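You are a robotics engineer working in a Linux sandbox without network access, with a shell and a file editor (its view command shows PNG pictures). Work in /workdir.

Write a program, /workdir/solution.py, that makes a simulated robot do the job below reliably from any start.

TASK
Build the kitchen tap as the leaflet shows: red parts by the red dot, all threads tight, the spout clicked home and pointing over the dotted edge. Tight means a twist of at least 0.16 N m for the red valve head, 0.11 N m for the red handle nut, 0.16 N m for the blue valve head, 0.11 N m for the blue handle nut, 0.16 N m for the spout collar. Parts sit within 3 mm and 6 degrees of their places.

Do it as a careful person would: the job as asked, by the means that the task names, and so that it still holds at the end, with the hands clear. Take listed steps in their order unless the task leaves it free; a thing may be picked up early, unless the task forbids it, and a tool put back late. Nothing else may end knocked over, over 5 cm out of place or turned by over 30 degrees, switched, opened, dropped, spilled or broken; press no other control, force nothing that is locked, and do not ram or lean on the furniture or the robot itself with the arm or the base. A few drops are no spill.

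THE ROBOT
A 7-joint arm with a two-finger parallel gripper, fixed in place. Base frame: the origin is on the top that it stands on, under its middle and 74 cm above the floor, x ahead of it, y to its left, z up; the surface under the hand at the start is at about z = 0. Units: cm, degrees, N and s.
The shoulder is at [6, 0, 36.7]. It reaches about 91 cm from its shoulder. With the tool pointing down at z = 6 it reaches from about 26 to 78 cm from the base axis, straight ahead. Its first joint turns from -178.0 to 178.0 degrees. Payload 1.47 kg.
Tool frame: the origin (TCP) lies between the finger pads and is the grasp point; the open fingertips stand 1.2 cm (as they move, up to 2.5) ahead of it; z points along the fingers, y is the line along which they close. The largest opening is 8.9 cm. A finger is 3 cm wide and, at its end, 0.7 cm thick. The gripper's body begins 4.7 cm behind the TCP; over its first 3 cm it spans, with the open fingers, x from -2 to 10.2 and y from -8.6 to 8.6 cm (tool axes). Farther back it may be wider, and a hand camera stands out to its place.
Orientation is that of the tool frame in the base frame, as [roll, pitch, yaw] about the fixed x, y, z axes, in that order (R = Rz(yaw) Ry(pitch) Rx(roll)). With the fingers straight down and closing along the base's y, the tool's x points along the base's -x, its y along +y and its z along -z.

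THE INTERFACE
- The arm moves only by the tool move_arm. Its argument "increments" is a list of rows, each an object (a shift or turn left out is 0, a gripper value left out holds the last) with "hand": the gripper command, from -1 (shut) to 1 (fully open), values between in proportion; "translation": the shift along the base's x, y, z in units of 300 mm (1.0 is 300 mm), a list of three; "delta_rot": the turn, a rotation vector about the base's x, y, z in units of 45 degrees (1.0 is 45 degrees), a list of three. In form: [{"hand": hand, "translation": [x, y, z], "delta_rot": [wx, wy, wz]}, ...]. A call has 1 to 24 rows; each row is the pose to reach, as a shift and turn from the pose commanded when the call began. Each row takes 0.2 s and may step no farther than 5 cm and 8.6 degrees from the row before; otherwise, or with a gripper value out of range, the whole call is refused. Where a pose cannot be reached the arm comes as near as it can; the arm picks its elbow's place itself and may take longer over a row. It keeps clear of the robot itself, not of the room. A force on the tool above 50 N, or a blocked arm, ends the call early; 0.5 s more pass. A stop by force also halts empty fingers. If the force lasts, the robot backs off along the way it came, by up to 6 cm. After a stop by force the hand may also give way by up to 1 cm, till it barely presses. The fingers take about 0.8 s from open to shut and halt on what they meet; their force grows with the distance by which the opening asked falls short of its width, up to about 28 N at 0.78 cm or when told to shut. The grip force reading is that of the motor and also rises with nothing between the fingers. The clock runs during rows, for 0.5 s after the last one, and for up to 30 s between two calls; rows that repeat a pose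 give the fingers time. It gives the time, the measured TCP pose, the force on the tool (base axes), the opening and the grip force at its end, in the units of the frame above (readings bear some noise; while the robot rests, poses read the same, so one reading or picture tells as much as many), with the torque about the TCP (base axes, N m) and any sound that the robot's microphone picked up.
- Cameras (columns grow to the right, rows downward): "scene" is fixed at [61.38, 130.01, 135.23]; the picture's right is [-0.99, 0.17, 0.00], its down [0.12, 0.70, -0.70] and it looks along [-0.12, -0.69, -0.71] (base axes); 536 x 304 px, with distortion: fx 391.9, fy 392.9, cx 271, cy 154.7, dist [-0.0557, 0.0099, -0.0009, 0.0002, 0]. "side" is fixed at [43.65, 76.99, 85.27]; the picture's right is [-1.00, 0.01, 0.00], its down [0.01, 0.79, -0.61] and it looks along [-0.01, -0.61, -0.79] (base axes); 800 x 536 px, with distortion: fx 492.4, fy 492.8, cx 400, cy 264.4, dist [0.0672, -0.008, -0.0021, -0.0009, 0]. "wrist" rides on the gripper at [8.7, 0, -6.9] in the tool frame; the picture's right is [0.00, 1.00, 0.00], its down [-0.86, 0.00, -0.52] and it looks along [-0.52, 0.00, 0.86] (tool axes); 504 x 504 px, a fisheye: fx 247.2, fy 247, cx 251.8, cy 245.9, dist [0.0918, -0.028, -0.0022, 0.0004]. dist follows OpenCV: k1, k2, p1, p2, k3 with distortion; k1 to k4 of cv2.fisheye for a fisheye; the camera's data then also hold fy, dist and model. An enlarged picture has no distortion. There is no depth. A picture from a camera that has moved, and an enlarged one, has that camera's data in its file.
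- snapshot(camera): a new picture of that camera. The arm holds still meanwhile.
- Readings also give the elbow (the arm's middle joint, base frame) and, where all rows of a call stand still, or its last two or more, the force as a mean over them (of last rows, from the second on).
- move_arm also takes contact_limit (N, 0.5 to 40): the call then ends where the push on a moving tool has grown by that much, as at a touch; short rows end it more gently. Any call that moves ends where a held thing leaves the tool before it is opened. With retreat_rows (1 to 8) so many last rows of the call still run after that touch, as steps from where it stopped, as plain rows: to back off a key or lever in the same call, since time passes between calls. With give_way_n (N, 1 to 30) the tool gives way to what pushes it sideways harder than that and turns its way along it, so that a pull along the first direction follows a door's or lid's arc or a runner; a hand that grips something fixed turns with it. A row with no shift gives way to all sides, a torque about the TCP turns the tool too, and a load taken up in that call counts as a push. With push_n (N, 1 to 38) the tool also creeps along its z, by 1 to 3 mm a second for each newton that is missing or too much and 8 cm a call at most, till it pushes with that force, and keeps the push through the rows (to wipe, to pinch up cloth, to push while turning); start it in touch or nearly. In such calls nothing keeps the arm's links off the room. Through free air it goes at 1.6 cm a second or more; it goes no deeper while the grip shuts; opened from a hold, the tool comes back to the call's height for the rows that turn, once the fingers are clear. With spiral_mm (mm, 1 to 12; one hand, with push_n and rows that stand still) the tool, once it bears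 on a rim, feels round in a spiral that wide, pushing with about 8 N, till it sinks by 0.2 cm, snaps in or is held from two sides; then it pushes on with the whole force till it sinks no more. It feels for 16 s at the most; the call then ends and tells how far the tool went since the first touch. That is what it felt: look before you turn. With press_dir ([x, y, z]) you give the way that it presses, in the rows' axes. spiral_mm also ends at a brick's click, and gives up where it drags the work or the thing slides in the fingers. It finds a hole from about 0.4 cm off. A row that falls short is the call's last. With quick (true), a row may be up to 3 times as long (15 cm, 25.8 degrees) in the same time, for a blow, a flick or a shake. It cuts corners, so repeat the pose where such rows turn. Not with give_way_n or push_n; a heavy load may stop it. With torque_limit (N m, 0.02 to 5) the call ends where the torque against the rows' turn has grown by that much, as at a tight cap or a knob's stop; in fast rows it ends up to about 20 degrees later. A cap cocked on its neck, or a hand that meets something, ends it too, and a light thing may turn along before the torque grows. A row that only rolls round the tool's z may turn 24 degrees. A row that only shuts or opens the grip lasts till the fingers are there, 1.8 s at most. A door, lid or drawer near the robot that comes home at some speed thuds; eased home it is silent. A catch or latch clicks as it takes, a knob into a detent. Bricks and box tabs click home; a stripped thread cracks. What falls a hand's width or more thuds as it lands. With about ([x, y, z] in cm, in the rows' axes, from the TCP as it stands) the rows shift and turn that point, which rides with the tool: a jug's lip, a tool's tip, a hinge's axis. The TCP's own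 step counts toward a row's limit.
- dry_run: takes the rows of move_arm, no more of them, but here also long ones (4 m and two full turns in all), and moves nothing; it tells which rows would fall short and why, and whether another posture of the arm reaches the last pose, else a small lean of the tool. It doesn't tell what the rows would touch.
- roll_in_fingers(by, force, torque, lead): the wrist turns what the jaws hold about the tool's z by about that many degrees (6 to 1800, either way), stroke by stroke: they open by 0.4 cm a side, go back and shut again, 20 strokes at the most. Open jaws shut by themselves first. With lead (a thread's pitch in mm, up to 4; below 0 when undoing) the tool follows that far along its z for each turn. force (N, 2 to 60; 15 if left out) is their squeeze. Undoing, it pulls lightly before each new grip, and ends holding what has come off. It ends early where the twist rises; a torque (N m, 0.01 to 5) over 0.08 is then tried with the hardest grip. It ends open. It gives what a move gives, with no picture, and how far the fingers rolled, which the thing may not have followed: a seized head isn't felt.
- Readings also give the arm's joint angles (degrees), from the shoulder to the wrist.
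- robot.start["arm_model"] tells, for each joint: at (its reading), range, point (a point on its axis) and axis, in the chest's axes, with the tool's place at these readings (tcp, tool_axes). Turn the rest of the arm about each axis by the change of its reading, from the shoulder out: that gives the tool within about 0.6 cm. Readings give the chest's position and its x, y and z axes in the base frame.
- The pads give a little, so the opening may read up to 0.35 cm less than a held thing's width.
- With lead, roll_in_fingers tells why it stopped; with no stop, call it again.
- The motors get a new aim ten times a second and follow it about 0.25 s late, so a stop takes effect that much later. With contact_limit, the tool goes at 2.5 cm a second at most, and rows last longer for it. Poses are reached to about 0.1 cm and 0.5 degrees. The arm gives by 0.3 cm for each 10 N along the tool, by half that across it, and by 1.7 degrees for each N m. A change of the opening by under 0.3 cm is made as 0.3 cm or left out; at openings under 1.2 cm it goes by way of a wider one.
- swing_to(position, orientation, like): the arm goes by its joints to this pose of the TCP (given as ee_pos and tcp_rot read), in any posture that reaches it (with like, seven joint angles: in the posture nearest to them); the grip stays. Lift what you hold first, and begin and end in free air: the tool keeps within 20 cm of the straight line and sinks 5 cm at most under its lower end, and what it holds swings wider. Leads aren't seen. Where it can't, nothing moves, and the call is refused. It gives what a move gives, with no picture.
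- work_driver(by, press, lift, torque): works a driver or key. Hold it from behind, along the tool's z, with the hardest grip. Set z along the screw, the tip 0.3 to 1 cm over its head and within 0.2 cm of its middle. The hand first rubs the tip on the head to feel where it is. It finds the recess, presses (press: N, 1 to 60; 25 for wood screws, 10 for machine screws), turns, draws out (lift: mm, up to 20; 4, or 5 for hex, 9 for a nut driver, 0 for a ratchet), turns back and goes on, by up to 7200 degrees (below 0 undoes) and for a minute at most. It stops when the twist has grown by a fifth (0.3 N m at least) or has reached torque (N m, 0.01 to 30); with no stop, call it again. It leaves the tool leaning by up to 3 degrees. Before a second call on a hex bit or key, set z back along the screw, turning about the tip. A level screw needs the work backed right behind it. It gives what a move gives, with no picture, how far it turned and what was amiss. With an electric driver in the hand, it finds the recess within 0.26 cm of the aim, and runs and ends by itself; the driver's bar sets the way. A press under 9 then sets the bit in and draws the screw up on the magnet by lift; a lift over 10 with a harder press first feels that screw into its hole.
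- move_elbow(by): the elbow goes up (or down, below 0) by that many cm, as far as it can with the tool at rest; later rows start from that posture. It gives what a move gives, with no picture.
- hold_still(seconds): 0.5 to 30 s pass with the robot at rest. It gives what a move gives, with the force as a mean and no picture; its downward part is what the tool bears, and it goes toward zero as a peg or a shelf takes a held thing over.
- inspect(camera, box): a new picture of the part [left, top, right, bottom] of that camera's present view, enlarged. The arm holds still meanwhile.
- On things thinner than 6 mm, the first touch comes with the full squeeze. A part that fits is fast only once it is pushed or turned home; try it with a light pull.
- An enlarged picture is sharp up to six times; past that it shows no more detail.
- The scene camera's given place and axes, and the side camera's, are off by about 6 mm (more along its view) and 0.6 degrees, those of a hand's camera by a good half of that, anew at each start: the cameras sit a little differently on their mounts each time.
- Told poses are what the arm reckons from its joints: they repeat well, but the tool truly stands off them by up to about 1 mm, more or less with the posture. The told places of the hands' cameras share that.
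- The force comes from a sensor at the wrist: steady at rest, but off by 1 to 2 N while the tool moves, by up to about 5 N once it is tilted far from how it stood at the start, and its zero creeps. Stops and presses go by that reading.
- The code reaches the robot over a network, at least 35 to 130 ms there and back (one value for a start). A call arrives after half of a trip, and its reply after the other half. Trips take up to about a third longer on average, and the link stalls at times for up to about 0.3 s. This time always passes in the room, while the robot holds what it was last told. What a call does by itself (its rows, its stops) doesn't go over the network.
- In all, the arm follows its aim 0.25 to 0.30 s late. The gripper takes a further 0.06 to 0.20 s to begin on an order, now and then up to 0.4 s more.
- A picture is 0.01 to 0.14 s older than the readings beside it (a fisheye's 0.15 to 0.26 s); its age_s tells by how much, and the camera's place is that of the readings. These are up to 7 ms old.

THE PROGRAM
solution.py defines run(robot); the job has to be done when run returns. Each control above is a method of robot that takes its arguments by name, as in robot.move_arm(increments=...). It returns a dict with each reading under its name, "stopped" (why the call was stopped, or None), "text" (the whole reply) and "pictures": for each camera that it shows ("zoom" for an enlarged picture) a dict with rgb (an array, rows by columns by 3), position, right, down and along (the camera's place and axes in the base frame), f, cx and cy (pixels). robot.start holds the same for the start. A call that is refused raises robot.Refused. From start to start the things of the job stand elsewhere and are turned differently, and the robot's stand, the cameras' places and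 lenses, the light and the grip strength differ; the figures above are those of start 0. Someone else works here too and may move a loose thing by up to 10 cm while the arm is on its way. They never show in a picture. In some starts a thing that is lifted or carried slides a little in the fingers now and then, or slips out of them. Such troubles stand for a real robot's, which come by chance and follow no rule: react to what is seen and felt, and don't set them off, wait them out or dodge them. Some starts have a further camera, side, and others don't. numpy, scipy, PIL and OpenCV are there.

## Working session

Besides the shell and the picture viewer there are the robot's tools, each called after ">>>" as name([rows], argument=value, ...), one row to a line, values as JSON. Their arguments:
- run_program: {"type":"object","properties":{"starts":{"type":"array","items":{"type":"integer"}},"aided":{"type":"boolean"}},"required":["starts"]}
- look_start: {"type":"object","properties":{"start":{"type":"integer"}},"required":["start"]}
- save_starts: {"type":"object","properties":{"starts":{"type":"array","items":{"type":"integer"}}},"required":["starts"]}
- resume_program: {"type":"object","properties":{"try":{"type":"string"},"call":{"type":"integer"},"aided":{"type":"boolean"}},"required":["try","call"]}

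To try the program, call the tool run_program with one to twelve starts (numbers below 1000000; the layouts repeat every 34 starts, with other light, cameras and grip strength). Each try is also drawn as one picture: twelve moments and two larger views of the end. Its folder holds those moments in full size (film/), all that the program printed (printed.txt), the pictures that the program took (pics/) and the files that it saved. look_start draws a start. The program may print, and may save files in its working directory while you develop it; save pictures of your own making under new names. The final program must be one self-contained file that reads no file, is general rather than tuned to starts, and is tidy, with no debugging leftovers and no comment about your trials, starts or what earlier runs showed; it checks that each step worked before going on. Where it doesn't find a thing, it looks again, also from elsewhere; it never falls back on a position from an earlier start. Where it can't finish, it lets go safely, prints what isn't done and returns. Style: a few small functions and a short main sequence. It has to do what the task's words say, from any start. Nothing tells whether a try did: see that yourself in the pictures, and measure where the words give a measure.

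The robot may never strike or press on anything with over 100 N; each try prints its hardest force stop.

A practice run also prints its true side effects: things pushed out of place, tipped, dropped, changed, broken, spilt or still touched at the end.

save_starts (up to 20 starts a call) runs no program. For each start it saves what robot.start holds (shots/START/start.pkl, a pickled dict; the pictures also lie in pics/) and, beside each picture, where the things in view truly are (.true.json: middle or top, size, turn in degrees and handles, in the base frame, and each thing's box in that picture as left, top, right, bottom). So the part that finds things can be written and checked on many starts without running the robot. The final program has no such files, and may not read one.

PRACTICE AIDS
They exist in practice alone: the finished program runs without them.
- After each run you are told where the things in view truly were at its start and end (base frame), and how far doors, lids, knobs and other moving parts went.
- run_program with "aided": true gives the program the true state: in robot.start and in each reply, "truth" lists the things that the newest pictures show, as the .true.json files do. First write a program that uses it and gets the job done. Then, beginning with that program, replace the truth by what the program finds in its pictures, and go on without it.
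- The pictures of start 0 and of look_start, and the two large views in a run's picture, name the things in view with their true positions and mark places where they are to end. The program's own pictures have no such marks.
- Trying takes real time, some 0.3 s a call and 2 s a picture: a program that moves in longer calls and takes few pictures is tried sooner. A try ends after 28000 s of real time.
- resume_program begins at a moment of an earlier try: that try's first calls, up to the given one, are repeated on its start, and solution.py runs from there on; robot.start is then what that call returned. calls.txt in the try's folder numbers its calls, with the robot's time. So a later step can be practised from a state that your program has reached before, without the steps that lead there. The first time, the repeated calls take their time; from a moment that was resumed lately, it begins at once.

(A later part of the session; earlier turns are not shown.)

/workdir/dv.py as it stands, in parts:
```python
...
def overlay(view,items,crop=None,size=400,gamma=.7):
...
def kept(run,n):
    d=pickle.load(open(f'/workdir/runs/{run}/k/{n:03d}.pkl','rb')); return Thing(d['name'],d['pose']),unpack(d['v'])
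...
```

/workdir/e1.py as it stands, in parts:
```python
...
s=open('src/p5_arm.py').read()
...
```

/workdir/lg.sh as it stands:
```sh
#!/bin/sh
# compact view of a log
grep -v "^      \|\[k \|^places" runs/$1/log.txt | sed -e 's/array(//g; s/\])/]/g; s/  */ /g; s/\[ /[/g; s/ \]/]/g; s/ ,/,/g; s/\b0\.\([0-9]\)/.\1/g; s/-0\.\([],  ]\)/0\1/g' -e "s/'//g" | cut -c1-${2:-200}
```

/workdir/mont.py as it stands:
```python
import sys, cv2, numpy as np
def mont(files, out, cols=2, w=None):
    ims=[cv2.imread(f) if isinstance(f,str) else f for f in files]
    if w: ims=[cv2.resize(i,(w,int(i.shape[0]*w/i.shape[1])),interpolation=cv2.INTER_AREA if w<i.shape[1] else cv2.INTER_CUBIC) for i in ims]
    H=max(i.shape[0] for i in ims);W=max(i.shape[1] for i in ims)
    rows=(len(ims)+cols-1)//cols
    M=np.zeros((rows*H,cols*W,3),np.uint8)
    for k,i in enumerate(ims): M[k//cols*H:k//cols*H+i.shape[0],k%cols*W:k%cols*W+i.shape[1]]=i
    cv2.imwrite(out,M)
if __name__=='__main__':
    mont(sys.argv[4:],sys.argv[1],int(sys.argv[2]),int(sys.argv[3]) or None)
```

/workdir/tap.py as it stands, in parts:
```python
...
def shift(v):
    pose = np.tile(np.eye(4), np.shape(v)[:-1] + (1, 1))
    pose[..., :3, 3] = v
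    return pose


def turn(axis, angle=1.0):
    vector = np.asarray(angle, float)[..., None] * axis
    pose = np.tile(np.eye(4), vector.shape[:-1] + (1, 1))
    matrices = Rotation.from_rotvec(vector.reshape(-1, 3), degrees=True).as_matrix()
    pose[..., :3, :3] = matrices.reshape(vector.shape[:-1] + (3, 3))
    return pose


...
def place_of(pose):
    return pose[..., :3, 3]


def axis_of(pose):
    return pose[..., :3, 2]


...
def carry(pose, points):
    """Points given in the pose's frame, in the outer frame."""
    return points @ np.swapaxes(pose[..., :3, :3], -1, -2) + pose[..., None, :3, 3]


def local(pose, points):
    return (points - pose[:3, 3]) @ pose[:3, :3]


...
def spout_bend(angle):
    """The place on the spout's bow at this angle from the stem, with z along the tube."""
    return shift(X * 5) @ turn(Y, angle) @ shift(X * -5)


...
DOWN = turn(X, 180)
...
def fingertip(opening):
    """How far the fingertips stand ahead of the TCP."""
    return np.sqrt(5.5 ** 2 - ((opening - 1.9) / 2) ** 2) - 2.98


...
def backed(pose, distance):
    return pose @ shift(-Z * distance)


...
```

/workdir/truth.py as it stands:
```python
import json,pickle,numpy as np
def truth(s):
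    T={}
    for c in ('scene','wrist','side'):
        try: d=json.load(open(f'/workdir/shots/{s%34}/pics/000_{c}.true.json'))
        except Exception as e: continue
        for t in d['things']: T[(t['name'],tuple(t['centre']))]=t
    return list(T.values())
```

```bash
cd /workdir && ./lg.sh 019_start59 220 | sed -n '/== spout/,$p' | head -70
```

```text
== spout 0 clock 361.0 real 613
 examined spout [-38.4 -1.46 14.48] [(spout, .46, 2, .46)]
 last look [13.89 -33.28 14.78] moved [.05 .02 .03] .07 hold [2.13 0 5.28] tool [32.22 -78.94 19.95 -9.03 15.95 32.71] True
 gripped 1.75 28.4 off [-.07 -.01 .05] F [-.2 .4 -.3]
 spout in hand [-.19 .32 .1] .15
TROUBLE the spouts foot is not to be seen [-58.0, -13.2, 41.8, 131.4, 18.5, 78.6, 19.8]
 spout in hand [-.11 0 .06] .46
 peck [0. 0.] height 1.27 off [.01 -.04] F [-.5 1.2 6.7]
 examined spout [-38.4 -1.46 14.48] [(spout, .48, 2, .33)]
 last look [14.04 -33.11 14.75] moved [.03 .01 .01] .04 hold [2.13 0 5.28] tool [32.05 -78.45 19.93 -10.47 15.34 32.92] True
 gripped 1.73 27.7 off [-.03 -.02 .01] F [-.2 .2 -.1]
 spout in hand [-.03 .27 .01] .15
TROUBLE the spouts foot is not to be seen [-59.0, -13.7, 42.7, 131.7, 18.9, 78.5, 19.6]
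 spout in hand [-.11 -.05 .06] .46
 peck [0. 0.] height 4.69 off [.04 -.08] F [-1.2 1.3 6.4]
 spout in hand [.05 0 -.03] .4
 peck [.07 0.] height 4.68 off [.11 -.11] F [-1.2 .6 5.7]
 spout in hand [.03 0 -.02] .43
 peck [.04 .06] height 4.71 off [.07 -.05] F [-.7 1.3 6.5]
 spout in hand [.03 0 -.02] .42
 peck [-.03 .06] height 4.71 off [-.06 -.02] F [-1.6 1.7 7.]
 spout in hand [0 0 0.] .46
 peck [-.07 0.] height 4.7 off [-.09 -.03] F [-1.3 2.2 6.7]
 spout in hand [0 0 0.] .43
 peck [-.04 -.06] height 4.7 off [.03 -.16] F [-.6 1.7 5.]
 spout in hand [.27 .05 -.15] .41
 peck [.04 -.06] height 1.27 off [.04 -.09] F [-1.6 1.2 7.7]
 examined spout [-38.4 -1.46 14.48] [(spout, .48, 2, .36)]
 last look [14.05 -33.07 14.76] moved [.01 .01 .01] .04 hold [2.13 0 5.28] tool [31.99 -78.36 19.94 -10.38 15.37 32.13] True
 gripped 1.73 27.6 off [-.07 0 -.05] F [-.2 .3 -.1]
 spout in hand [-.08 -.05 .05] .16
TROUBLE the spouts foot is not to be seen [-66.3, -15.3, 49.4, 131.6, 20.7, 79.1, 17.5]
 spout in hand [-.13 -.09 .07] .44
 peck [0. 0.] height 4.69 off [.02 .01] F [-.9 1.8 5.]
 spout in hand [.03 .05 -.01] .43
 peck [.07 0.] height 4.71 off [.06 -.08] F [-1.4 2.2 7.6]
 spout in hand [-.03 0 .01] .44
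 peck [.04 .06] height 4.71 off [.01 .03] F [-1.5 1.5 4.9]
 spout in hand [.03 0 -.01] .44
 peck [-.03 .06] height 4.71 off [-.03 .01] F [-1. 1.4 6.6]
 spout in hand [-.03 -.05 .01] .44
 peck [-.07 0.] height 4.71 off [-.07 0.] F [-.7 2. 4.9]
 spout in hand [.21 .09 -.12] .39
 peck [-.04 -.06] height 1.26 off [-.06 -.07] F [-.5 1.3 5.1]
 examined spout [-38.4 -1.46 14.48] [(spout, .47, 2, .4)]
 last look [13.93 -33.12 14.74] moved [.02 .01 .01] .05 hold [2.13 0 5.28] tool [32.05 -78.61 19.94 -10.31 15.67 32.41] True
 gripped 1.73 27.4 off [0 -.02 -.03] F [-.2 .1 0.]
 spout in hand [-.05 -.09 .03] .27
 peck [0. 0.] height 6.02 off [.07 .02] F [-1.6 .5 7.8]
 push [40.59 -5.08 6.] [-2.9 2.1 15.7] 
 push [40.57 -5.06 5.88] [-6.8 2.8 21.8] heard: snap
 pulled -.02 [5.8 -2.5 -6.8]
== aim clock 733.5 real 1002
 swing from [-49.4, -39.4, 34.5, 135.9, 21.7, 79.1, -21.5]
 swung to [-4.1, -31.3, -.2, 136.9, .0, 74.3, .0] None
 spout points .58 [.02 .05 .13] .58 .35
== end clock 747.6 real 1013
```

```bash
cd /workdir && ./py mont.py /tmp/m.png 4 1600 runs/019_start44/k/0{14,15,16,17,18,19,25,30}.jpg && ls runs/019_start44/film; ls runs/019_start44
```

```text
00_0s.png
01_51s.png
02_109s.png
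03_205s.png
04_395s.png
05_604s.png
06_964s.png
07_1184s.png
08_1457s.png
09_1790s.png
10_2200s.png
11_2604s.png
calls.txt
film
film.png
k
log.txt
pics
printed.txt
solution.py
st
survey1.pkl
survey2.pkl
```

View /tmp/m.png

```text
read_image /tmp/m.png failed: ret.returncode=1, ret.stderr=b'convert: the picture is 6400x3200 pixels; each side may be at most 4096\n'
```

```bash
cd /workdir && cat mont.py; ./py mont.py /tmp/m.png 4 400 runs/019_start44/k/0{14,15,16,17,18,19,25,30}.jpg
```

```text
import sys, cv2, numpy as np
def mont(files, out, cols=2, w=None):
    ims=[cv2.imread(f) if isinstance(f,str) else f for f in files]
    if w: ims=[cv2.resize(i,(w,int(i.shape[0]*w/i.shape[1])),interpolation=cv2.INTER_AREA if w<i.shape[1] else cv2.INTER_CUBIC) for i in ims]
    H=max(i.shape[0] for i in ims);W=max(i.shape[1] for i in ims)
    rows=(len(ims)+cols-1)//cols
    M=np.zeros((rows*H,cols*W,3),np.uint8)
    for k,i in enumerate(ims): M[k//cols*H:k//cols*H+i.shape[0],k%cols*W:k%cols*W+i.shape[1]]=i
    cv2.imwrite(out,M)
if __name__=='__main__':
    mont(sys.argv[4:],sys.argv[1],int(sys.argv[2]),int(sys.argv[3]) or None)
```

View /tmp/m.png

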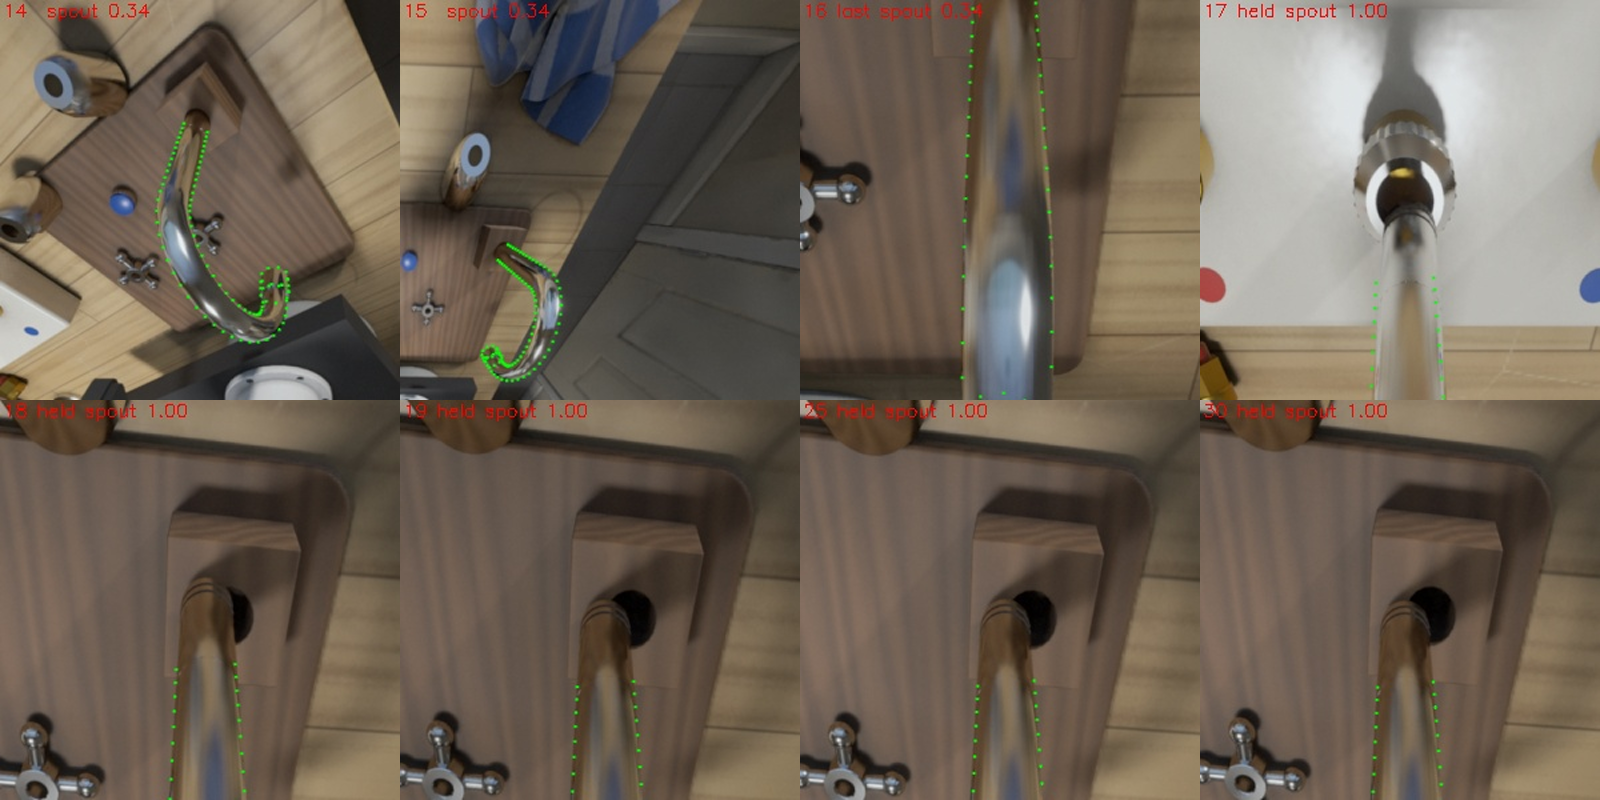

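```bash
cd /workdir && cat > s33.py <<'E'
from dv import *
ims=[]
for run,ks in (('019_start44',[17,18]),('019_start59',None)):
    for f in sorted(glob.glob(f'/workdir/runs/{run}/k/*.pkl')):
        n=int(f[-7:-4]); d=pickle.load(open(f,'rb'))
        if d['tag']!='held' or d['name']!='spout' or (ks and n not in ks): continue
        t,v=kept(run,n)
        if np.median(v.rgb)<130 and len(ims)>2: continue
        foot=carry(t.pose,np.array([[0,0,-13.0]]))[0]
        print(run,n,'eye in spout frame',local(t.pose,v.eye),v.rgb.shape,v.pixel)
        ims.append(overlay(v,[],(foot,2.2),400,1.0))
mont(ims,'/tmp/m.png',4)
for lean in (0,7,14,21,28,35,42):
    h=backed(shift(place_of(spout_bend(60))) @ turn(Z, 180) @ turn(Y, lean) @ DOWN, fingertip(1.7)-1.5)
    print(lean, carry(h,np.array([[8.7,0,-6.9]])), axis_of(h))
E
./py s33.py
```

```text
019_start44 17 eye in spout frame [-8.17 -0.16  8.6 ] (504, 504, 3) 0.03186415050916442
019_start44 18 eye in spout frame [-8.35 -0.14  8.24] (504, 504, 3) 0.031864150509164406
019_start59 13 eye in spout frame [-8.23  0.29  8.4 ] (504, 504, 3) 0.032039611207705564
019_start59 18 eye in spout frame [-8.16  0.27  8.4 ] (504, 504, 3) 0.03201308279027021
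019_start59 29 eye in spout frame [-8.19  0.25  8.33] (504, 504, 3) 0.03194445413314804
019_start59 39 eye in spout frame [-8.02  0.23  8.5 ] (504, 504, 3) 0.03190389634646458
0 [[-6.2   0.   12.25]] [ 0.  0. -1.]
7 [[-7.1   0.   11.13]] [ 0.12  0.   -0.99]
14 [[-7.86  0.    9.91]] [ 0.24  0.   -0.97]
21 [[-8.46  0.    8.61]] [ 0.36  0.   -0.93]
28 [[-8.9   0.    7.24]] [ 0.47  0.   -0.88]
35 [[-9.17  0.    5.83]] [ 0.57  0.   -0.82]
42 [[-9.26  0.    4.39]] [ 0.67  0.   -0.74]
```

View /tmp/m.png

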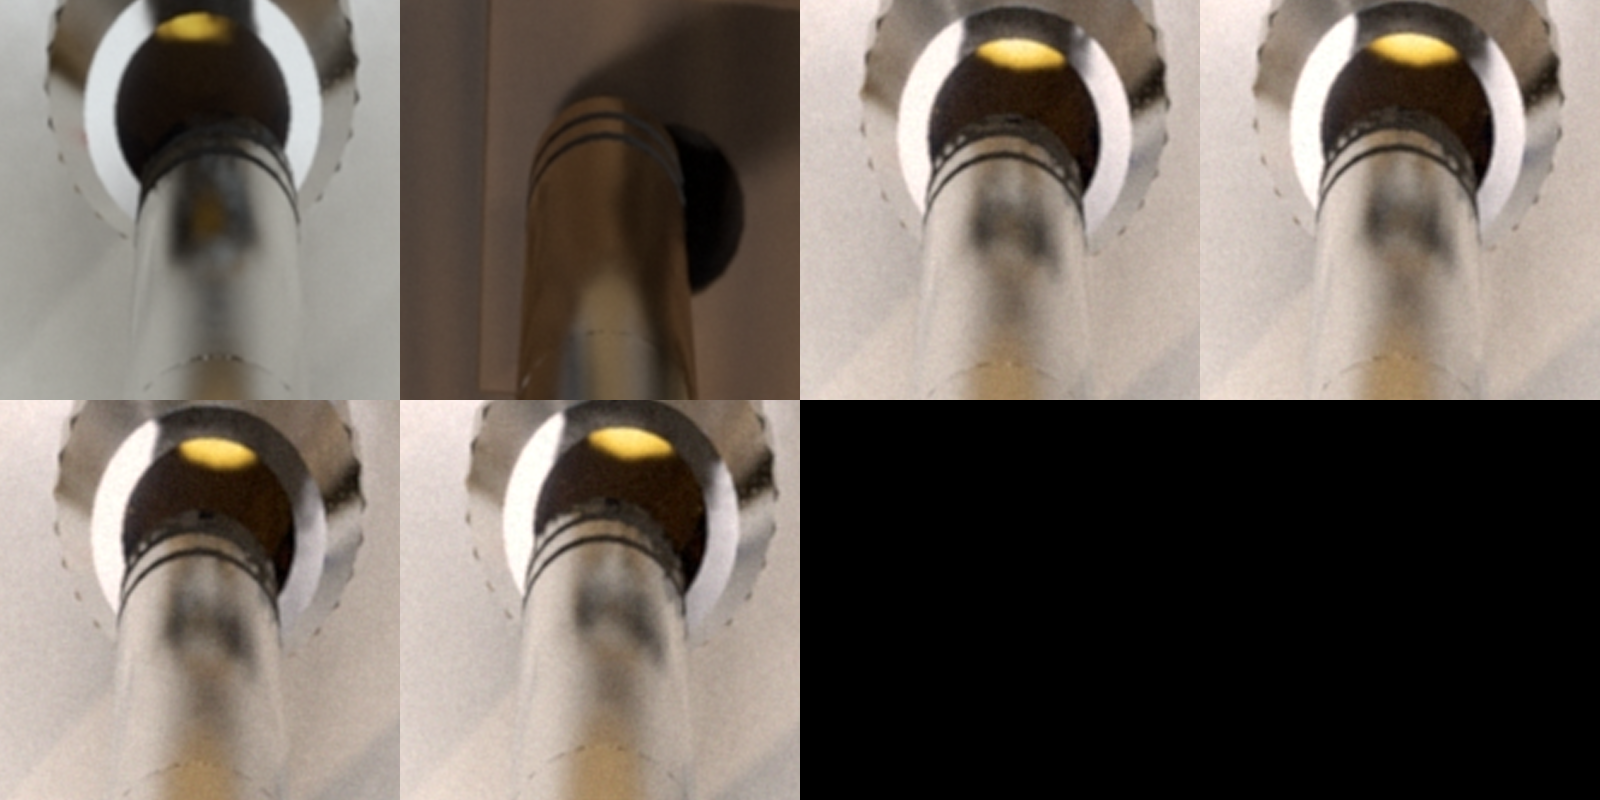

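```bash
cd /workdir && for s in 45 54; do echo "#### $s"; ./lg.sh 019_start$s 200 | sed -n '/== gasket -1/,/== collar/p' | grep -v "bedded\|in hand" | cut -c1-210; done
```

```text
#### 45
== gasket -1 clock 102.1 real 283
 examined gasket [22.16 15.1 2.02] [(gasket, .49, 1, .21), (gasket, .32, 8, .11), (collar, .11, 24, .9), (rosette, .15, 3, .53)]
 last look [17. -7.84 2.17] moved [-.01 0 .02] .64 hold [-.16 .09 2.56] tool [13.33 -35.52 4.73 -2.18 22.09 5.49] True
 gripped 3.05 18.2 off [-.03 0. -.21] F [-.4 .1 5.3]
TROUBLE the gasket has slid in the fingers [-47.2, 67.4, -20.5, 54.1, 16.9, 110.4, -6.0]
 set down [-.01 -.08 -.11] at [-4.58 4.21 5.07] 21.44
 examined gasket [-4.58 4.21 5.07] [(gasket, .61, 3, .93), (gasket, .62, 2, .91)]
 last look [28.51 -35.39 4.86] moved [.01 .02 .11] .72 hold [0. 0. 2.28] tool [41.95 -57.55 7.14 0 .25 -3.24] True
 touched short by [.03 -.06 -.05] [0. .4 .4]
 gripped 3.05 18.1 off [.03 -.06 -.05] F [-.2 -.5 2.2]
 peck [0. 0.] height 7.13 off [.02 -.01] F [.3 1.5 5.9]
 felt gasket 7.09 off [.08 -.02] open 2.71
== gasket 0 clock 239.0 real 461
 examined gasket [29.62 15.04 2.07] [(gasket, .45, 5, .18), (gasket, .51, 5, .14), (collar, .14, 22, .55), (collar, .16, 15, .66)]
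 last look [17.09 -.36 2.15] moved [.01 .01 .02] .6 hold [0 .47 2.43] tool [11.42 -.13 4.58 -26.93 26.62 45.35] False
 gripped 2.93 17.0 off [-.01 -.01 -.13] F [-.8 .9 -.3]
 set down [.04 -.05 -.02] at [20.72 -2.8 1.86] 21.27
 examined gasket [20.72 -2.8 1.86] [(gasket, .51, 0, .49), (red nut, .26, 175, 1.1), (rosette, .22, 172, .89)]
 last look [34.99 -9.42 1.42] moved [-.01 -.02 .04] .63 hold [0. 0. 2.34] tool [30.48 -18.01 3.76 .16 -.16 2.96] True
 touched short by [-.01 .03 -.17] [.2 .1 .2]
 gripped 2.93 16.9 off [0. .03 -.16] F [.3 .3 .5]
 peck [0. 0.] height 7.19 off [.05 -.03] F [-1.1 1.2 6.1]
 felt gasket 7.09 off [-.05 .01] open 2.69
== gasket 1 clock 335.0 real 593
 examined gasket [37.15 14.95 1.98] [(gasket, .59, 0, .23), (gasket, .37, 8, .11), (collar, .14, 25, .52), (collar, .13, 20, .71)]
 dry [43.2, -20.7, 9.6, 175.4, 5.5, 40.3, -43.4] [14. 33. 4. -6. 29. 12.] row 18 (row 18: the arm would meet the robots body; short by .5 cm and .0 degrees; no clear posture reaches the last pose from
 dry [43.2, -20.7, 9.6, 175.4, 5.5, 40.3, -43.4] [14. 33. 4. -6. 29. 12.] row 24 (row 24: the arm would meet the robots body; short by .5 cm and .0 degrees; no clear posture reaches the last pose from
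 last look [17.1 7.11 2.14] moved [.02 -.03 -.01] .68 hold [.34 -.34 2.43] tool [13.29 30.6 4.57 37.13 9.41 104.41] False
 gripped 2.93 17.0 off [-.06 -.04 -.17] F [.1 -.2 -1.9]
 dry [-31.1, 14.6, 28.1, 170.6, 37.8, 31.2, -175.6] [31. -18. 6. 1. -17. 3.] row 24 (row 24: the arm cant take that pose from this posture; short by 6.6 cm and .0 degrees; another posture of the arm r
 dry [-31.1, 14.6, 28.1, 170.6, 37.8, 31.2, -175.6] [31. -18. 6. 1. -17. 3.] row 1, 24 (row 1: the arm would meet the robots body; short by 4.6 cm and .0 degrees; another posture of the arm reaches th
 dry [-31.1, 14.6, 28.1, 170.6, 37.8, 31.2, -175.6] [32. -18. 38. 0 0 3.] row 2 (row 2: the arm would meet the robots body; short by 11.2 cm and .0 degrees; another posture of the arm reaches the last
 dry [-31.1, 14.6, 28.1, 170.6, 37.8, 31.2, -175.6] [32. -18. 38. 0 0 3.] row 1 (row 1: the arm would meet the robots body; short by 29.6 cm and .0 degrees; another posture of the arm reaches the last
 swing from [-22.2, -1.1, 34.6, 125.1, 32.7, 80.3, -135.7]
 swung to [-17.2, -31.3, -.5, 137.0, -.1, 74.1, -2.9] None
 set down [-.07 .06 -.04] at [20.83 -2.7 1.83] 21.06
 examined gasket [20.83 -2.7 1.83] [(gasket, .53, 0, .49), (red nut, .22, 177, 1.12), (rosette, .26, 175, 1.0)]
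 last look [34.87 -9.23 1.36] moved [0 0 0.] .01 hold [0. 0. 2.36] tool [30.32 -17.73 3.72 -.04 .16 2.7] True
TROUBLE the gasket is no longer where it was [-20.0, 5.8, 1.9, 162.6, -2.8, 11.4, -.4]
 examined gasket [20.8 -2.79 1.36] []
 swing from [-69.8, 30.2, -40.2, 74.3, 19.0, 82.1, -36.0]
 swung to [-96.7, 25.5, -1.7, 74.3, 1.0, 80.3, -25.5] None
 swing from [-53.7, -35.8, 27.2, 136.4, 15.7, 76.9, -40.8]
 swung to [-18.2, -31.1, -.7, 136.9, -.5, 74.2, -24.7] None
 swing from [32.9, -38.8, 35.3, 135.1, 21.8, 79.2, -46.4]
 swung to [77.2, -30.5, 1.4, 136.5, .8, 73.8, -25.6] None
 dry [77.0, -30.6, 1.5, 136.5, .8, 73.9, -25.6] [32. 128. 38. 0 0 25.] row 8, 9, 10 (row 8: the arm would meet the robots body; short by 3.3 cm and 6.0 degrees; another posture of the arm reaches the 
 dry [77.0, -30.6, 1.5, 136.5, .8, 73.9, -25.6] [32. 128. 38. 0 0 25.] row 14, 15, 16, 17 (row 14: the arm would meet the robots body; short by 2.5 cm and .0 degrees; another posture of the arm reache
 swing from [77.0, -30.6, 1.5, 136.5, .8, 73.9, -25.6]
 swing from [77.0, -30.6, 1.5, 136.5, .8, 73.9, -25.6]
 swung to [77.7, -5.3, 1.1, 114.1, .3, 71.3, -.2] None
 dry [77.7, -5.3, 1.1, 114.1, .3, 71.3, -.2] [32. 128. 38. 0 0 25.] row 12, 13, 14, 15 (row 12: the arm would meet the robots body; short by 2.4 cm and 6.0 degrees; another posture of the arm reaches 
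 dry [77.7, -5.3, 1.1, 114.1, .3, 71.3, -.2] [32. 128. 38. 0 0 25.] row 18, 19, 20, 21 (row 18: the arm would meet the robots body; short by 2.6 cm and .0 degrees; another posture of the arm reaches t
TROUBLE the arm did not get above the table [77.7, -5.3, 1.1, 114.1, .3, 71.3, -.2]
 swing from [33.3, -35.7, -27.1, 136.3, -16.2, 77.0, 41.1]
 swung to [-1.9, -31.1, .2, 136.9, .2, 74.3, 24.6] None
 swing from [-26.7, 6.0, -26.1, 101.6, 2.7, 72.9, 23.1]
 swung to [-51.1, 5.3, -.3, 101.9, -.2, 72.7, 25.3] None
 examined gasket [28.17 -2.38 1.27] [(gasket, .45, 4, .14), (collar, .15, 17, .37), (collar, .14, 20, .41)]
 last look [34.44 -1.81 1.38] moved [.01 0 .01] .64 hold [0. 0. 2.35] tool [28.5 -3.65 3.73 .06 .22 3.51] True
 gripped 3.05 16.3 off [-.04 .06 -.14] F [-.8 .8 9.7]
 peck [0. 0.] height 7.15 off [.04 .01] F [-1.8 .4 8.1]
 felt gasket 7.07 off [-.03 -.05] open 2.64
== collar 0 clock 601.3 real 961
#### 54
== gasket -1 clock 103.7 real 327
 examined gasket [29.78 14.98 2.2] [(gasket, .39, 1, .18), (gasket, .29, 9, .17), (shroud, .15, 88, 2.52), (shroud, .11, 97, 1.75)]
TROUBLE no room
 examined plunger [29.02 10.6 3.11] [(plunger, .47, 0, .22)]
 examined gasket [22.25 14.95 2.21] [(gasket, .4, 5, .13), (gasket, .28, 12, .14), (rosette, .13, 29, 2.09), (rosette, .12, 25, 1.25)]
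 last look [16.91 -7.7 2.17] moved [-.05 .02 .02] .54 hold [.09 -.09 2.47] tool [13.49 -35.29 4.64 5.09 29.79 -9.82] False
 gripped 2.91 16.9 off [.05 0. -.17] F [-.6 .4 .2]
 set down [-.04 .07 .15] at [4.57 4.23 5.33] 21.2
 examined gasket [4.57 4.23 5.33] [(gasket, .34, 3, .73), (gasket, .33, 6, .57), (shroud, .16, 6, 2.95)]
 last look [28.05 -25.28 4.68] moved [-.02 0. 0] .15 hold [0. 0. 2.34] tool [33.53 -48.91 7.02 .01 -.34 -26.11] True
 touched short by [0 -.02 0.] [-1.3 .3 1.2]
 gripped 2.91 16.6 off [.02 -.02 0.] F [-1.9 .4 3.3]
 peck [0. 0.] height 7.98 off [.04 -.04] F [-.9 2.1 6.8]
 peck [.07 0.] height 8.05 off [.14 -.08] F [-1.3 1.8 6.6]
 peck [.04 .06] height 8.12 off [.06 .03] F [-2. 2.9 7.2]
 peck [-.03 .06] height 8.1 off [0 -.03] F [-2.2 1.7 8.5]
 peck [-.07 0.] height 8.11 off [0. -.02] F [-1.9 2.4 6.5]
 peck [-.04 -.06] height 8.13 off [.01 -.15] F [-2. 1.4 7.8]
 peck [.04 -.06] height 8.15 off [.06 -.14] F [-.8 1.5 6.2]
TROUBLE the gasket does not go on [-36.3, 19.4, -17.6, 136.3, 22.1, 17.9, -14.0]
 set down [-.02 -.09 -.05] at [-4.59 4.22 5.2] .18
 swing from [-21.2, -16.1, -32.3, 122.1, -8.9, 71.9, 7.5]
 swung to [-56.0, -13.2, -1.4, 122.1, -.2, 71.1, .4] None
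 examined gasket [-4.59 4.22 5.2] [(gasket, .34, 6, .6), (gasket, .37, 10, .53), (shroud, .13, 21, 2.8)]
 last look [28.15 -34.22 4.74] moved [0 -.01 -.03] .23 hold [.47 -.27 2.52] tool [40.36 -55.79 7.12 3.41 .62 -68.83] False
 touched short by [0 .05 .01] [-1.4 .6 .6]
 gripped 3.0 18.5 off [-.01 -.08 .02] F [-.7 .4 .4]
 short stopped in row 3: the held thing left the tool; the commanded pose is now the measured one 
TROUBLE the gasket has slipped out [-72.0, 15.8, 11.9, 149.1, 1.0, 9.5, -31.8]
 swing from [-55.9, -36.4, 28.6, 136.2, 16.9, 77.4, -41.8]
 swung to [-18.7, -31.1, -.5, 136.8, -.4, 74.4, -24.6] None
 swing from [34.5, -38.7, 34.8, 135.4, 21.6, 78.8, -46.4]
 swung to [78.1, -30.4, 1.6, 136.4, .8, 74.1, -25.7] None
 dry [78.0, -30.5, 1.7, 136.4, .8, 74.1, -25.7] [32. 129. 38. 0 0 25.] row 10, 11, 12, 13 (row 10: the arm would meet the robots body; short by 1.2 cm and 2.0 degrees; another posture of the arm reach
 dry [78.0, -30.5, 1.7, 136.4, .8, 74.1, -25.7] [32. 129. 38. 0 0 25.] row 14, 15, 16, 17 (row 14: the arm would meet the robots body; short by 2.7 cm and .0 degrees; another posture of the arm reache
 swing from [78.0, -30.5, 1.7, 136.4, .8, 74.1, -25.7]
 swing from [78.0, -30.5, 1.7, 136.4, .8, 74.1, -25.7]
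 swung to [76.9, -5.1, 3.1, 113.9, .4, 71.4, .0] None
 dry [76.9, -5.1, 3.1, 113.9, .4, 71.4, .0] [32. 129. 38. 0 0 25.] row 12, 13, 14, 15 (row 12: the arm would meet the robots body; short by 2.3 cm and 5.0 degrees; another posture of the arm reaches t
 dry [76.9, -5.1, 3.1, 113.9, .4, 71.4, .0] [32. 129. 38. 0 0 25.] row 18, 19, 20, 21 (row 18: the arm would meet the robots body; short by 2.9 cm and .0 degrees; another posture of the arm reaches th
TROUBLE the arm did not get above the table [76.9, -5.1, 3.1, 113.9, .4, 71.4, .0]
 examined gasket [37.13 14.72 2.16] [(gasket, .45, 0, .23), (gasket, .45, 0, .23), (collar, .14, 2, .53), (rosette, .1, 26, 1.47)]
 last look [16.94 7.18 2.22] moved [-.05 -.09 -.05] .43 hold [.74 0. 2.24] tool [13.73 31.52 4.45 9.79 15.57 -31.33] True
 touched short by [-.03 -.08 -.01] [-1.4 1.1 3.9]
 gripped 2.69 26.3 off [-.04 -.09 .07] F [.3 -3. 12.9]
 short stopped in row 2: the held thing left the tool; the commanded pose is now the measured one 
 felt gasket 6.68 off [0. -.03] open 2.69
 swing from [-58.4, 28.9, -34.7, 74.2, 16.2, 81.6, 15.8]
 swung to [-81.3, 25.7, -2.1, 74.0, .9, 80.5, 24.4] None
 swing from [-37.4, -25.2, 29.2, 129.3, 12.6, 73.1, 13.4]
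 swung to [-3.1, -21.4, .3, 129.4, .0, 71.9, 24.9] None
TROUBLE the gasket has come off the tap [13.8, -32.3, 13.8, 136.8, 7.6, 74.9, 17.8]
 examined gasket [-4.07 4.18 4.6] [(gasket, .43, 6, .39), (gasket, .43, 6, .39), (shroud, .19, 27, 2.04), (shroud, .18, 18, 1.76)]
 last look [28.2 -34.28 4.69] moved [-.02 0. -.01] .17 hold [0. 0. 2.32] tool [40.83 -57.05 7.02 -.28 -.45 -18.04] True
 touched short by [.04 -.01 .01] [-1.2 .9 1.1]
 gripped 3.0 18.4 off [.04 -.01 .01] F [-1.7 1.1 2.8]
 peck [0. 0.] height 8.11 off [.04 -.04] F [-.8 1.6 6.4]
 peck [.07 0.] height 8.16 off [.11 -.06] F [-1.3 1.2 6.5]
 peck [.04 .06] height 8.13 off [.13 -.06] F [-1.7 .2 7.1]
 peck [-.03 .06] height 8.13 off [.03 -.03] F [-1.6 .3 7.2]
 peck [-.07 0.] height 7.07 off [-.15 -.03] F [-2.1 .1 1.1]
 felt gasket 6.97 off [-.02 0] open 2.72
== gasket 0 clock 626.2 real 1118
 examined gasket [29.71 14.54 2.16] [(gasket, .45, 4, .31), (gasket, .45, 4, .31), (shroud, .13, 88, 2.48), (rosette, .12, 12, .19)]
TROUBLE no room
 examined plunger [29.04 10.51 3.13] [(plunger, .38, 0, .21), (gasket, .16, 59, 2.53)]
 examined gasket [37.19 14.73 2.05] [(gasket, .42, 6, .16), (gasket, .42, 6, .16), (rosette, .19, 0, .31), (shroud, .11, 91, 2.25)]
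 last look [16.84 7.22 2.11] moved [.02 -.02 .05] .36 hold [.34 .34 2.43] tool [13.49 34.04 4.54 -7.32 37.26 11.15] False
 gripped 2.91 16.6 off [.03 0. -.16] F [-1.7 .7 .1]
 set down [-.02 -.05 .18] at [4.45 4.22 5.36] 21.4
 examined gasket [4.45 4.22 5.36] [(gasket, .42, 1, .56), (gasket, .42, 1, .56)]
 last look [28.03 -25.49 4.73] moved [0 0. .01] .14 hold [0. 0. 2.3] tool [33.69 -49.16 7.03 -.14 -.07 -26.] True
 touched short by [.01 .02 -.04] [-1.3 .6 .5]
 gripped 3.05 19.0 off [.02 .01 -.04] F [-1.7 .8 3.3]
 peck [0. 0.] height 7.15 off [-.04 -.06] F [-3.1 0. 7.1]
 felt gasket 6.97 off [0 0] open 2.77
== gasket 1 clock 747.4 real 1229
 examined gasket [29.84 14.83 2.18] [(gasket, .46, 2, .04), (gasket, .46, 2, .04), (rosette, .13, 23, .45), (collar, .14, 4, 1.94)]
TROUBLE no room
 examined plunger [29.22 10.61 3.14] [(plunger, .45, 1, .05), (collar, .11, 20, 2.75)]
 last look [21.06 -.83 3.2] moved [-.03 -.05 .08] .58 hold [.55 0. 3.19] tool [15.65 -3.14 6.39 -.54 18.16 3.23] False
 gripped .59 26.7 off [.09 .04 .05] F [-1.9 .4 .1]
 set down [.01 -.07 .26] at [4.43 4.19 6.66] .34
 examined gasket [29.86 14.82 2.17] [(gasket, .43, 3, .09), (gasket, .43, 3, .09), (rosette, .15, 23, .55), (collar, .13, 3, 1.75)]
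 last look [16.92 -.2 2.18] moved [.01 0 -.02] .46 hold [.34 .34 2.43] tool [11.28 .69 4.6 -26.64 27.79 44.28] False
 gripped 2.91 17.1 off [-.01 .05 -.27] F [-1.6 .5 .3]
 set down [-.04 .01 .21] at [-4.49 4.24 5.39] 20.55
 examined gasket [-4.49 4.24 5.39] [(gasket, .38, 8, .71), (gasket, .38, 8, .71), (shroud, .12, 22, 2.59), (shroud, .19, 21, 2.73)]
 last look [28.07 -34.17 4.77] moved [-.08 0. .01] .22 hold [0. 0. 2.26] tool [40.68 -57.15 7.03 -.03 .02 -18.33] True
 touched short by [-.03 -.04 -.01] [-1.6 .4 1.]
 gripped 3.05 18.1 off [-.03 -.03 -.01] F [-1.9 .8 3.1]
 peck [0. 0.] height 7.07 off [0 .01] F [-.6 -.2 1.4]
 felt gasket 7.01 off [.1 .05] open 2.63
== collar 0 clock 894.9 real 1360
```

```bash
cd /workdir && grep -n "in hand\|\[k\|peck\|last look" runs/019_start54/log.txt | sed -n '1,60p' | sed -e 's/array(//g; s/  */ /g' | cut -c1-150
```

```text
29: [k 1 ]
33: [k 3 ]
36: [k 5 ]
38: last look [16.91 -7.7 2.17] moved [-0.05 0.02 0.02] 0.54 hold [ 0.09 -0.09 2.47] tool [ 13.49 -35.29 4.64 5.09 29.79 -9.82] False
39: [k 6 ]
41: in hand ([-0.01, 0. , -0.01]), [ 0., -0., -0.]), 0.46) ([-0.38, 0.01, 0.37]), [ 0., 34., -0.]), 0.44) 
42: [k 7 ]
45: [k 9 ]
47: last look [ 28.05 -25.28 4.68] moved [-0.02 0. -0. ] 0.15 hold [0. 0. 2.34] tool [ 33.53 -48.91 7.02 0.01 -0.34 -26.11] True
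48: [k 10 ]
51: in hand ([-0.06, 0.04, 0.05]), [ 0., 3., -0.]), 0.47) ([-0.1 , 0.04, -0.01]), [-0., -2., -0.]), 0.54) 
52: [k 11 ]
56: peck [0. 0.] height 7.98 off [ 0.04 -0.04] F [-0.9 2.1 6.8]
57: in hand ([-0.02, -0.01, -0.01]), [-0., 2., 0.]), 0.42) ([-0.04, -0.01, -0.09]), [-1., -3., 0.]), 0.54) SLID
58: [k 12 ]
62: peck [0.07 0. ] height 8.05 off [ 0.14 -0.08] F [-1.3 1.8 6.6]
63: in hand ([ 0.01, -0.01, -0.04]), [-0., -2., -0.]), 0.57) ([-0. , -0.01, -0.02]), [-1., -2., -0.]), 0.57) 
64: [k 13 ]
67: peck [0.04 0.06] height 8.12 off [0.06 0.03] F [-2. 2.9 7.2]
68: in hand ([ 0. , 0.03, -0.01]), [-0., -1., -0.]), 0.57) ([-0.01, 0.03, 0.01]), [-1., -1., -0.]), 0.56) 
69: [k 14 ]
73: peck [-0.03 0.06] height 8.1 off [-0. -0.03] F [-2.2 1.7 8.5]
74: in hand ([ 0.01, -0.04, -0.04]), [-0., -1., -0.]), 0.58) ([-0.01, -0.04, -0.01]), [-0., -2., -0.]), 0.57) 
75: [k 15 ]
78: peck [-0.07 0. ] height 8.11 off [ 0. -0.02] F [-1.9 2.4 6.5]
79: in hand ([ 0. , 0.02, -0.01]), [-0., -1., -0.]), 0.57) ([-0.02, 0.02, 0.01]), [-1., -2., -0.]), 0.57) 
80: [k 16 ]
84: peck [-0.04 -0.06] height 8.13 off [ 0.01 -0.15] F [-2. 1.4 7.8]
85: in hand ([ 0.01, -0. , -0.03]), [-0., -2., -0.]), 0.58) ([-0.03, -0. , 0.01]), [-0., -3., -0.]), 0.58) 
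86: [k 17 ]
89: peck [ 0.04 -0.06] height 8.15 off [ 0.06 -0.14] F [-0.8 1.5 6.2]
90: in hand ([-0.02, 0. , -0.02]), [-0., -1., -0.]), 0.56) ([-0.06, 0. , 0.02]), [-0., -2., -0.]), 0.56) 
91: [k 18 ]
93: in hand ([-0.04, 0.01, 0.02]), [-0., -0., -0.]), 0.63) ([-0.08, 0.01, 0.07]), [-0., -1., -0.]), 0.62) 
94: [k 19 ]
99: [k 21 ]
101: last look [ 28.15 -34.22 4.74] moved [-0. -0.01 -0.03] 0.23 hold [ 0.47 -0.27 2.52] tool [ 40.36 -55.79 7.12 3.41 0.62 -68.83] False
102: [k 22 ]
120: [k 24 ]
122: last look [16.94 7.18 2.22] moved [-0.05 -0.09 -0.05] 0.43 hold [0.74 0. 2.24] tool [ 13.73 31.52 4.45 9.79 15.57 -31.33] True
123: [k 25 ]
135: [k 27 ]
137: last look [ 28.2 -34.28 4.69] moved [-0.02 0. -0.01] 0.17 hold [0. 0. 2.32] tool [ 40.83 -57.05 7.02 -0.28 -0.45 -18.04] True
138: [k 28 ]
141: in hand ([-0.04, 0.02, 0.12]), [ 0., -2., 0.]), 0.44) ([-0.14, 0.03, 0.01]), [ 0., -2., 0.]), 0.56) SLID
142: [k 29 ]
144: peck [0. 0.] height 8.11 off [ 0.04 -0.04] F [-0.8 1.6 6.4]
145: in hand ([-0.01, 0.01, -0.05]), [-0., -1., -0.]), 0.6) ([-0.04, 0.01, -0.02]), [-0., -1., -0.]), 0.59) 
146: [k 30 ]
149: peck [0.07 0. ] height 8.16 off [ 0.11 -0.06] F [-1.3 1.2 6.5]
150: in hand ([0.01, 0.01, 0.01]), [-0., -1., -0.]), 0.58) ([0.01, 0.01, 0.02]), [-0., -1., -0.]), 0.57) 
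151: [k 31 ]
155: peck [0.04 0.06] height 8.13 off [ 0.13 -0.06] F [-1.7 0.2 7.1]
156: in hand ([ 0. , -0.02, -0.02]), [-0., -1., -0.]), 0.57) ([-0.01, -0.02, -0. ]), [-0., -1., -0.]), 0.57) 
157: [k 32 ]
161: peck [-0.03 0.06] height 8.13 off [ 0.03 -0.03] F [-1.6 0.3 7.2]
162: in hand ([ 0. , -0.02, -0.03]), [-0., -1., -0.]), 0.57) ([-0.01, -0.02, -0.02]), [-0., -1., -0.]), 0.57) 
163: [k 33 ]
168: peck [-0.07 0. ] height 7.07 off [-0.15 -0.03] F [-2.1 0.1 1.1]
172: [k 35 ]
```

```bash
cd /workdir && ./py mont.py /tmp/m.png 4 400 runs/019_start54/k/0{08,09,10,11,12,13,28,29}.jpg
```

```text
(no output)
```

View /tmp/m.png

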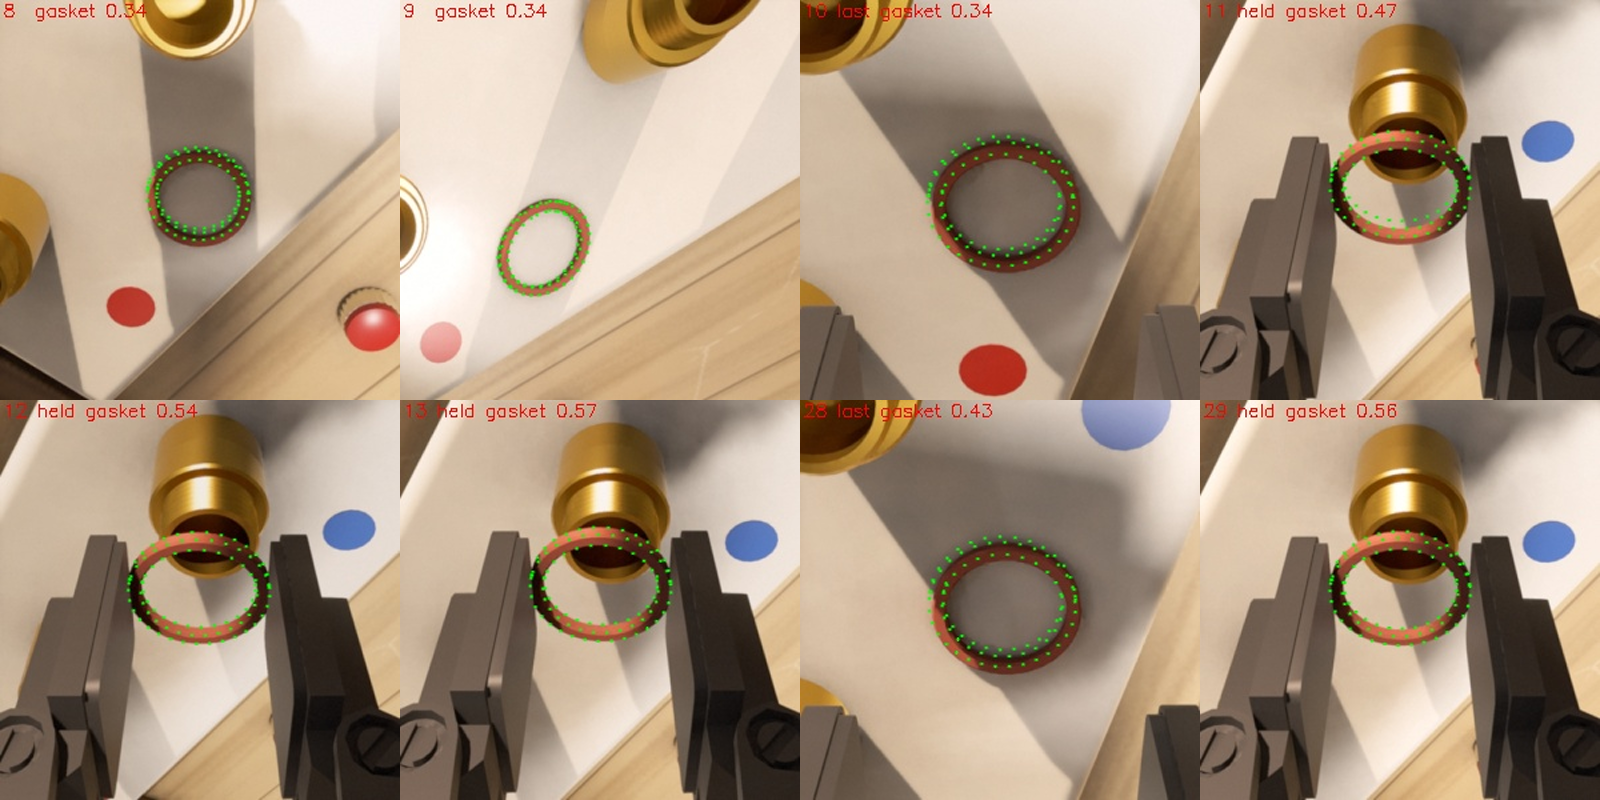

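```bash
cd /workdir && cat > s34.py <<'E'
import re,glob,sys,collections
st=collections.defaultdict(list)
for f in sorted(sum((glob.glob(f'runs/{r}_start*/log.txt') for r in sys.argv[1:]),[])):
    name=None; seq=[]
    for l in open(f):
        if l.startswith('=='): name=' '.join(l.split()[1:]).split(' clock')[0].rsplit(' ',1)[0]
        m=re.match(r'\s+peck \[(.*?)\] height ([\d.]+) off \[(.*?)\]',l)
        if m:
            p=[float(x) for x in m.group(1).split()]
            if p==[0,0]: seq=[]; st[name].append((f.split('/')[1][-2:],seq))
            seq.append((float(m.group(2)),[float(x) for x in m.group(3).split()]))
for n,v in st.items():
    print(n,len(v),'first time:',sum(len(s)==1 for _,s in v),' others:',[(a,len(s),s[0][0],s[-1]) for a,s in v if len(s)>1][:12])
E
python3 s34.py 018 019; head -5 runs/019_start54/calls.txt; grep "^tap" runs/019_start*/log.txt | grep -v seen
```

```text
rosette 31 first time: 31  others: []
plunger 19 first time: 19  others: []
gasket 36 first time: 33  others: [('36', 2, 7.88, (7.78, [0.15, 0.07])), ('54', 7, 7.98, (8.15, [0.06, -0.14])), ('54', 5, 8.11, (7.07, [-0.15, -0.03]))]
collar 8 first time: 8  others: []
blue head 6 first time: 6  others: []
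red head 5 first time: 5  others: []
shroud 11 first time: 10  others: [('34', 2, 8.43, (6.34, [0.11, -0.03]))]
handle 10 first time: 9  others: [('34', 4, 12.99, (11.48, [-0.06, 0.04]))]
blue nut 4 first time: 4  others: []
red nut 4 first time: 4  others: []
spout 19 first time: 9  others: [('44', 31, 5.51, (5.51, [0.19, -0.07])), ('44', 31, 5.49, (5.49, [0.25, -0.12])), ('44', 31, 5.49, (5.47, [0.23, -0.13])), ('44', 31, 5.51, (5.47, [0.26, -0.09])), ('44', 31, 5.5, (5.5, [0.28, -0.16])), ('44', 31, 5.48, (5.49, [0.24, -0.14])), ('44', 31, 5.5, (5.82, [0.26, -0.13])), ('44', 22, 5.86, (5.83, [-0.01, 0.19])), ('59', 7, 4.69, (1.27, [0.04, -0.09])), ('59', 6, 4.69, (1.26, [-0.06, -0.07]))]
1 0.1 s dry_run
2 0.2 s dry_run
3 3.4 s swing_to
4 3.5 s dry_run
5 4.7 s move_arm
runs/019_start38/log.txt:tap [32.11 20.04 -0.  ] 90.03 0.67
runs/019_start41/log.txt:tap [40.42 -5.06 -0.  ] 45.22 0.7
runs/019_start44/log.txt:tap [32.19 30.05 -0.  ] 89.75 0.62
runs/019_start45/log.txt:tap [ 32.21 -30.04  -0.  ] 90.36 0.6
runs/019_start47/log.txt:tap [51.09  5.46  0.  ] 44.91 0.69
runs/019_start50/log.txt:tap [ 32.14 -30.06  -0.  ] 89.79 0.55
runs/019_start54/log.txt:tap [ 32.15 -29.82  -0.  ] 90.83 0.56
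runs/019_start59/log.txt:tap [40.44 -5.15  0.  ] 44.77 0.67
```

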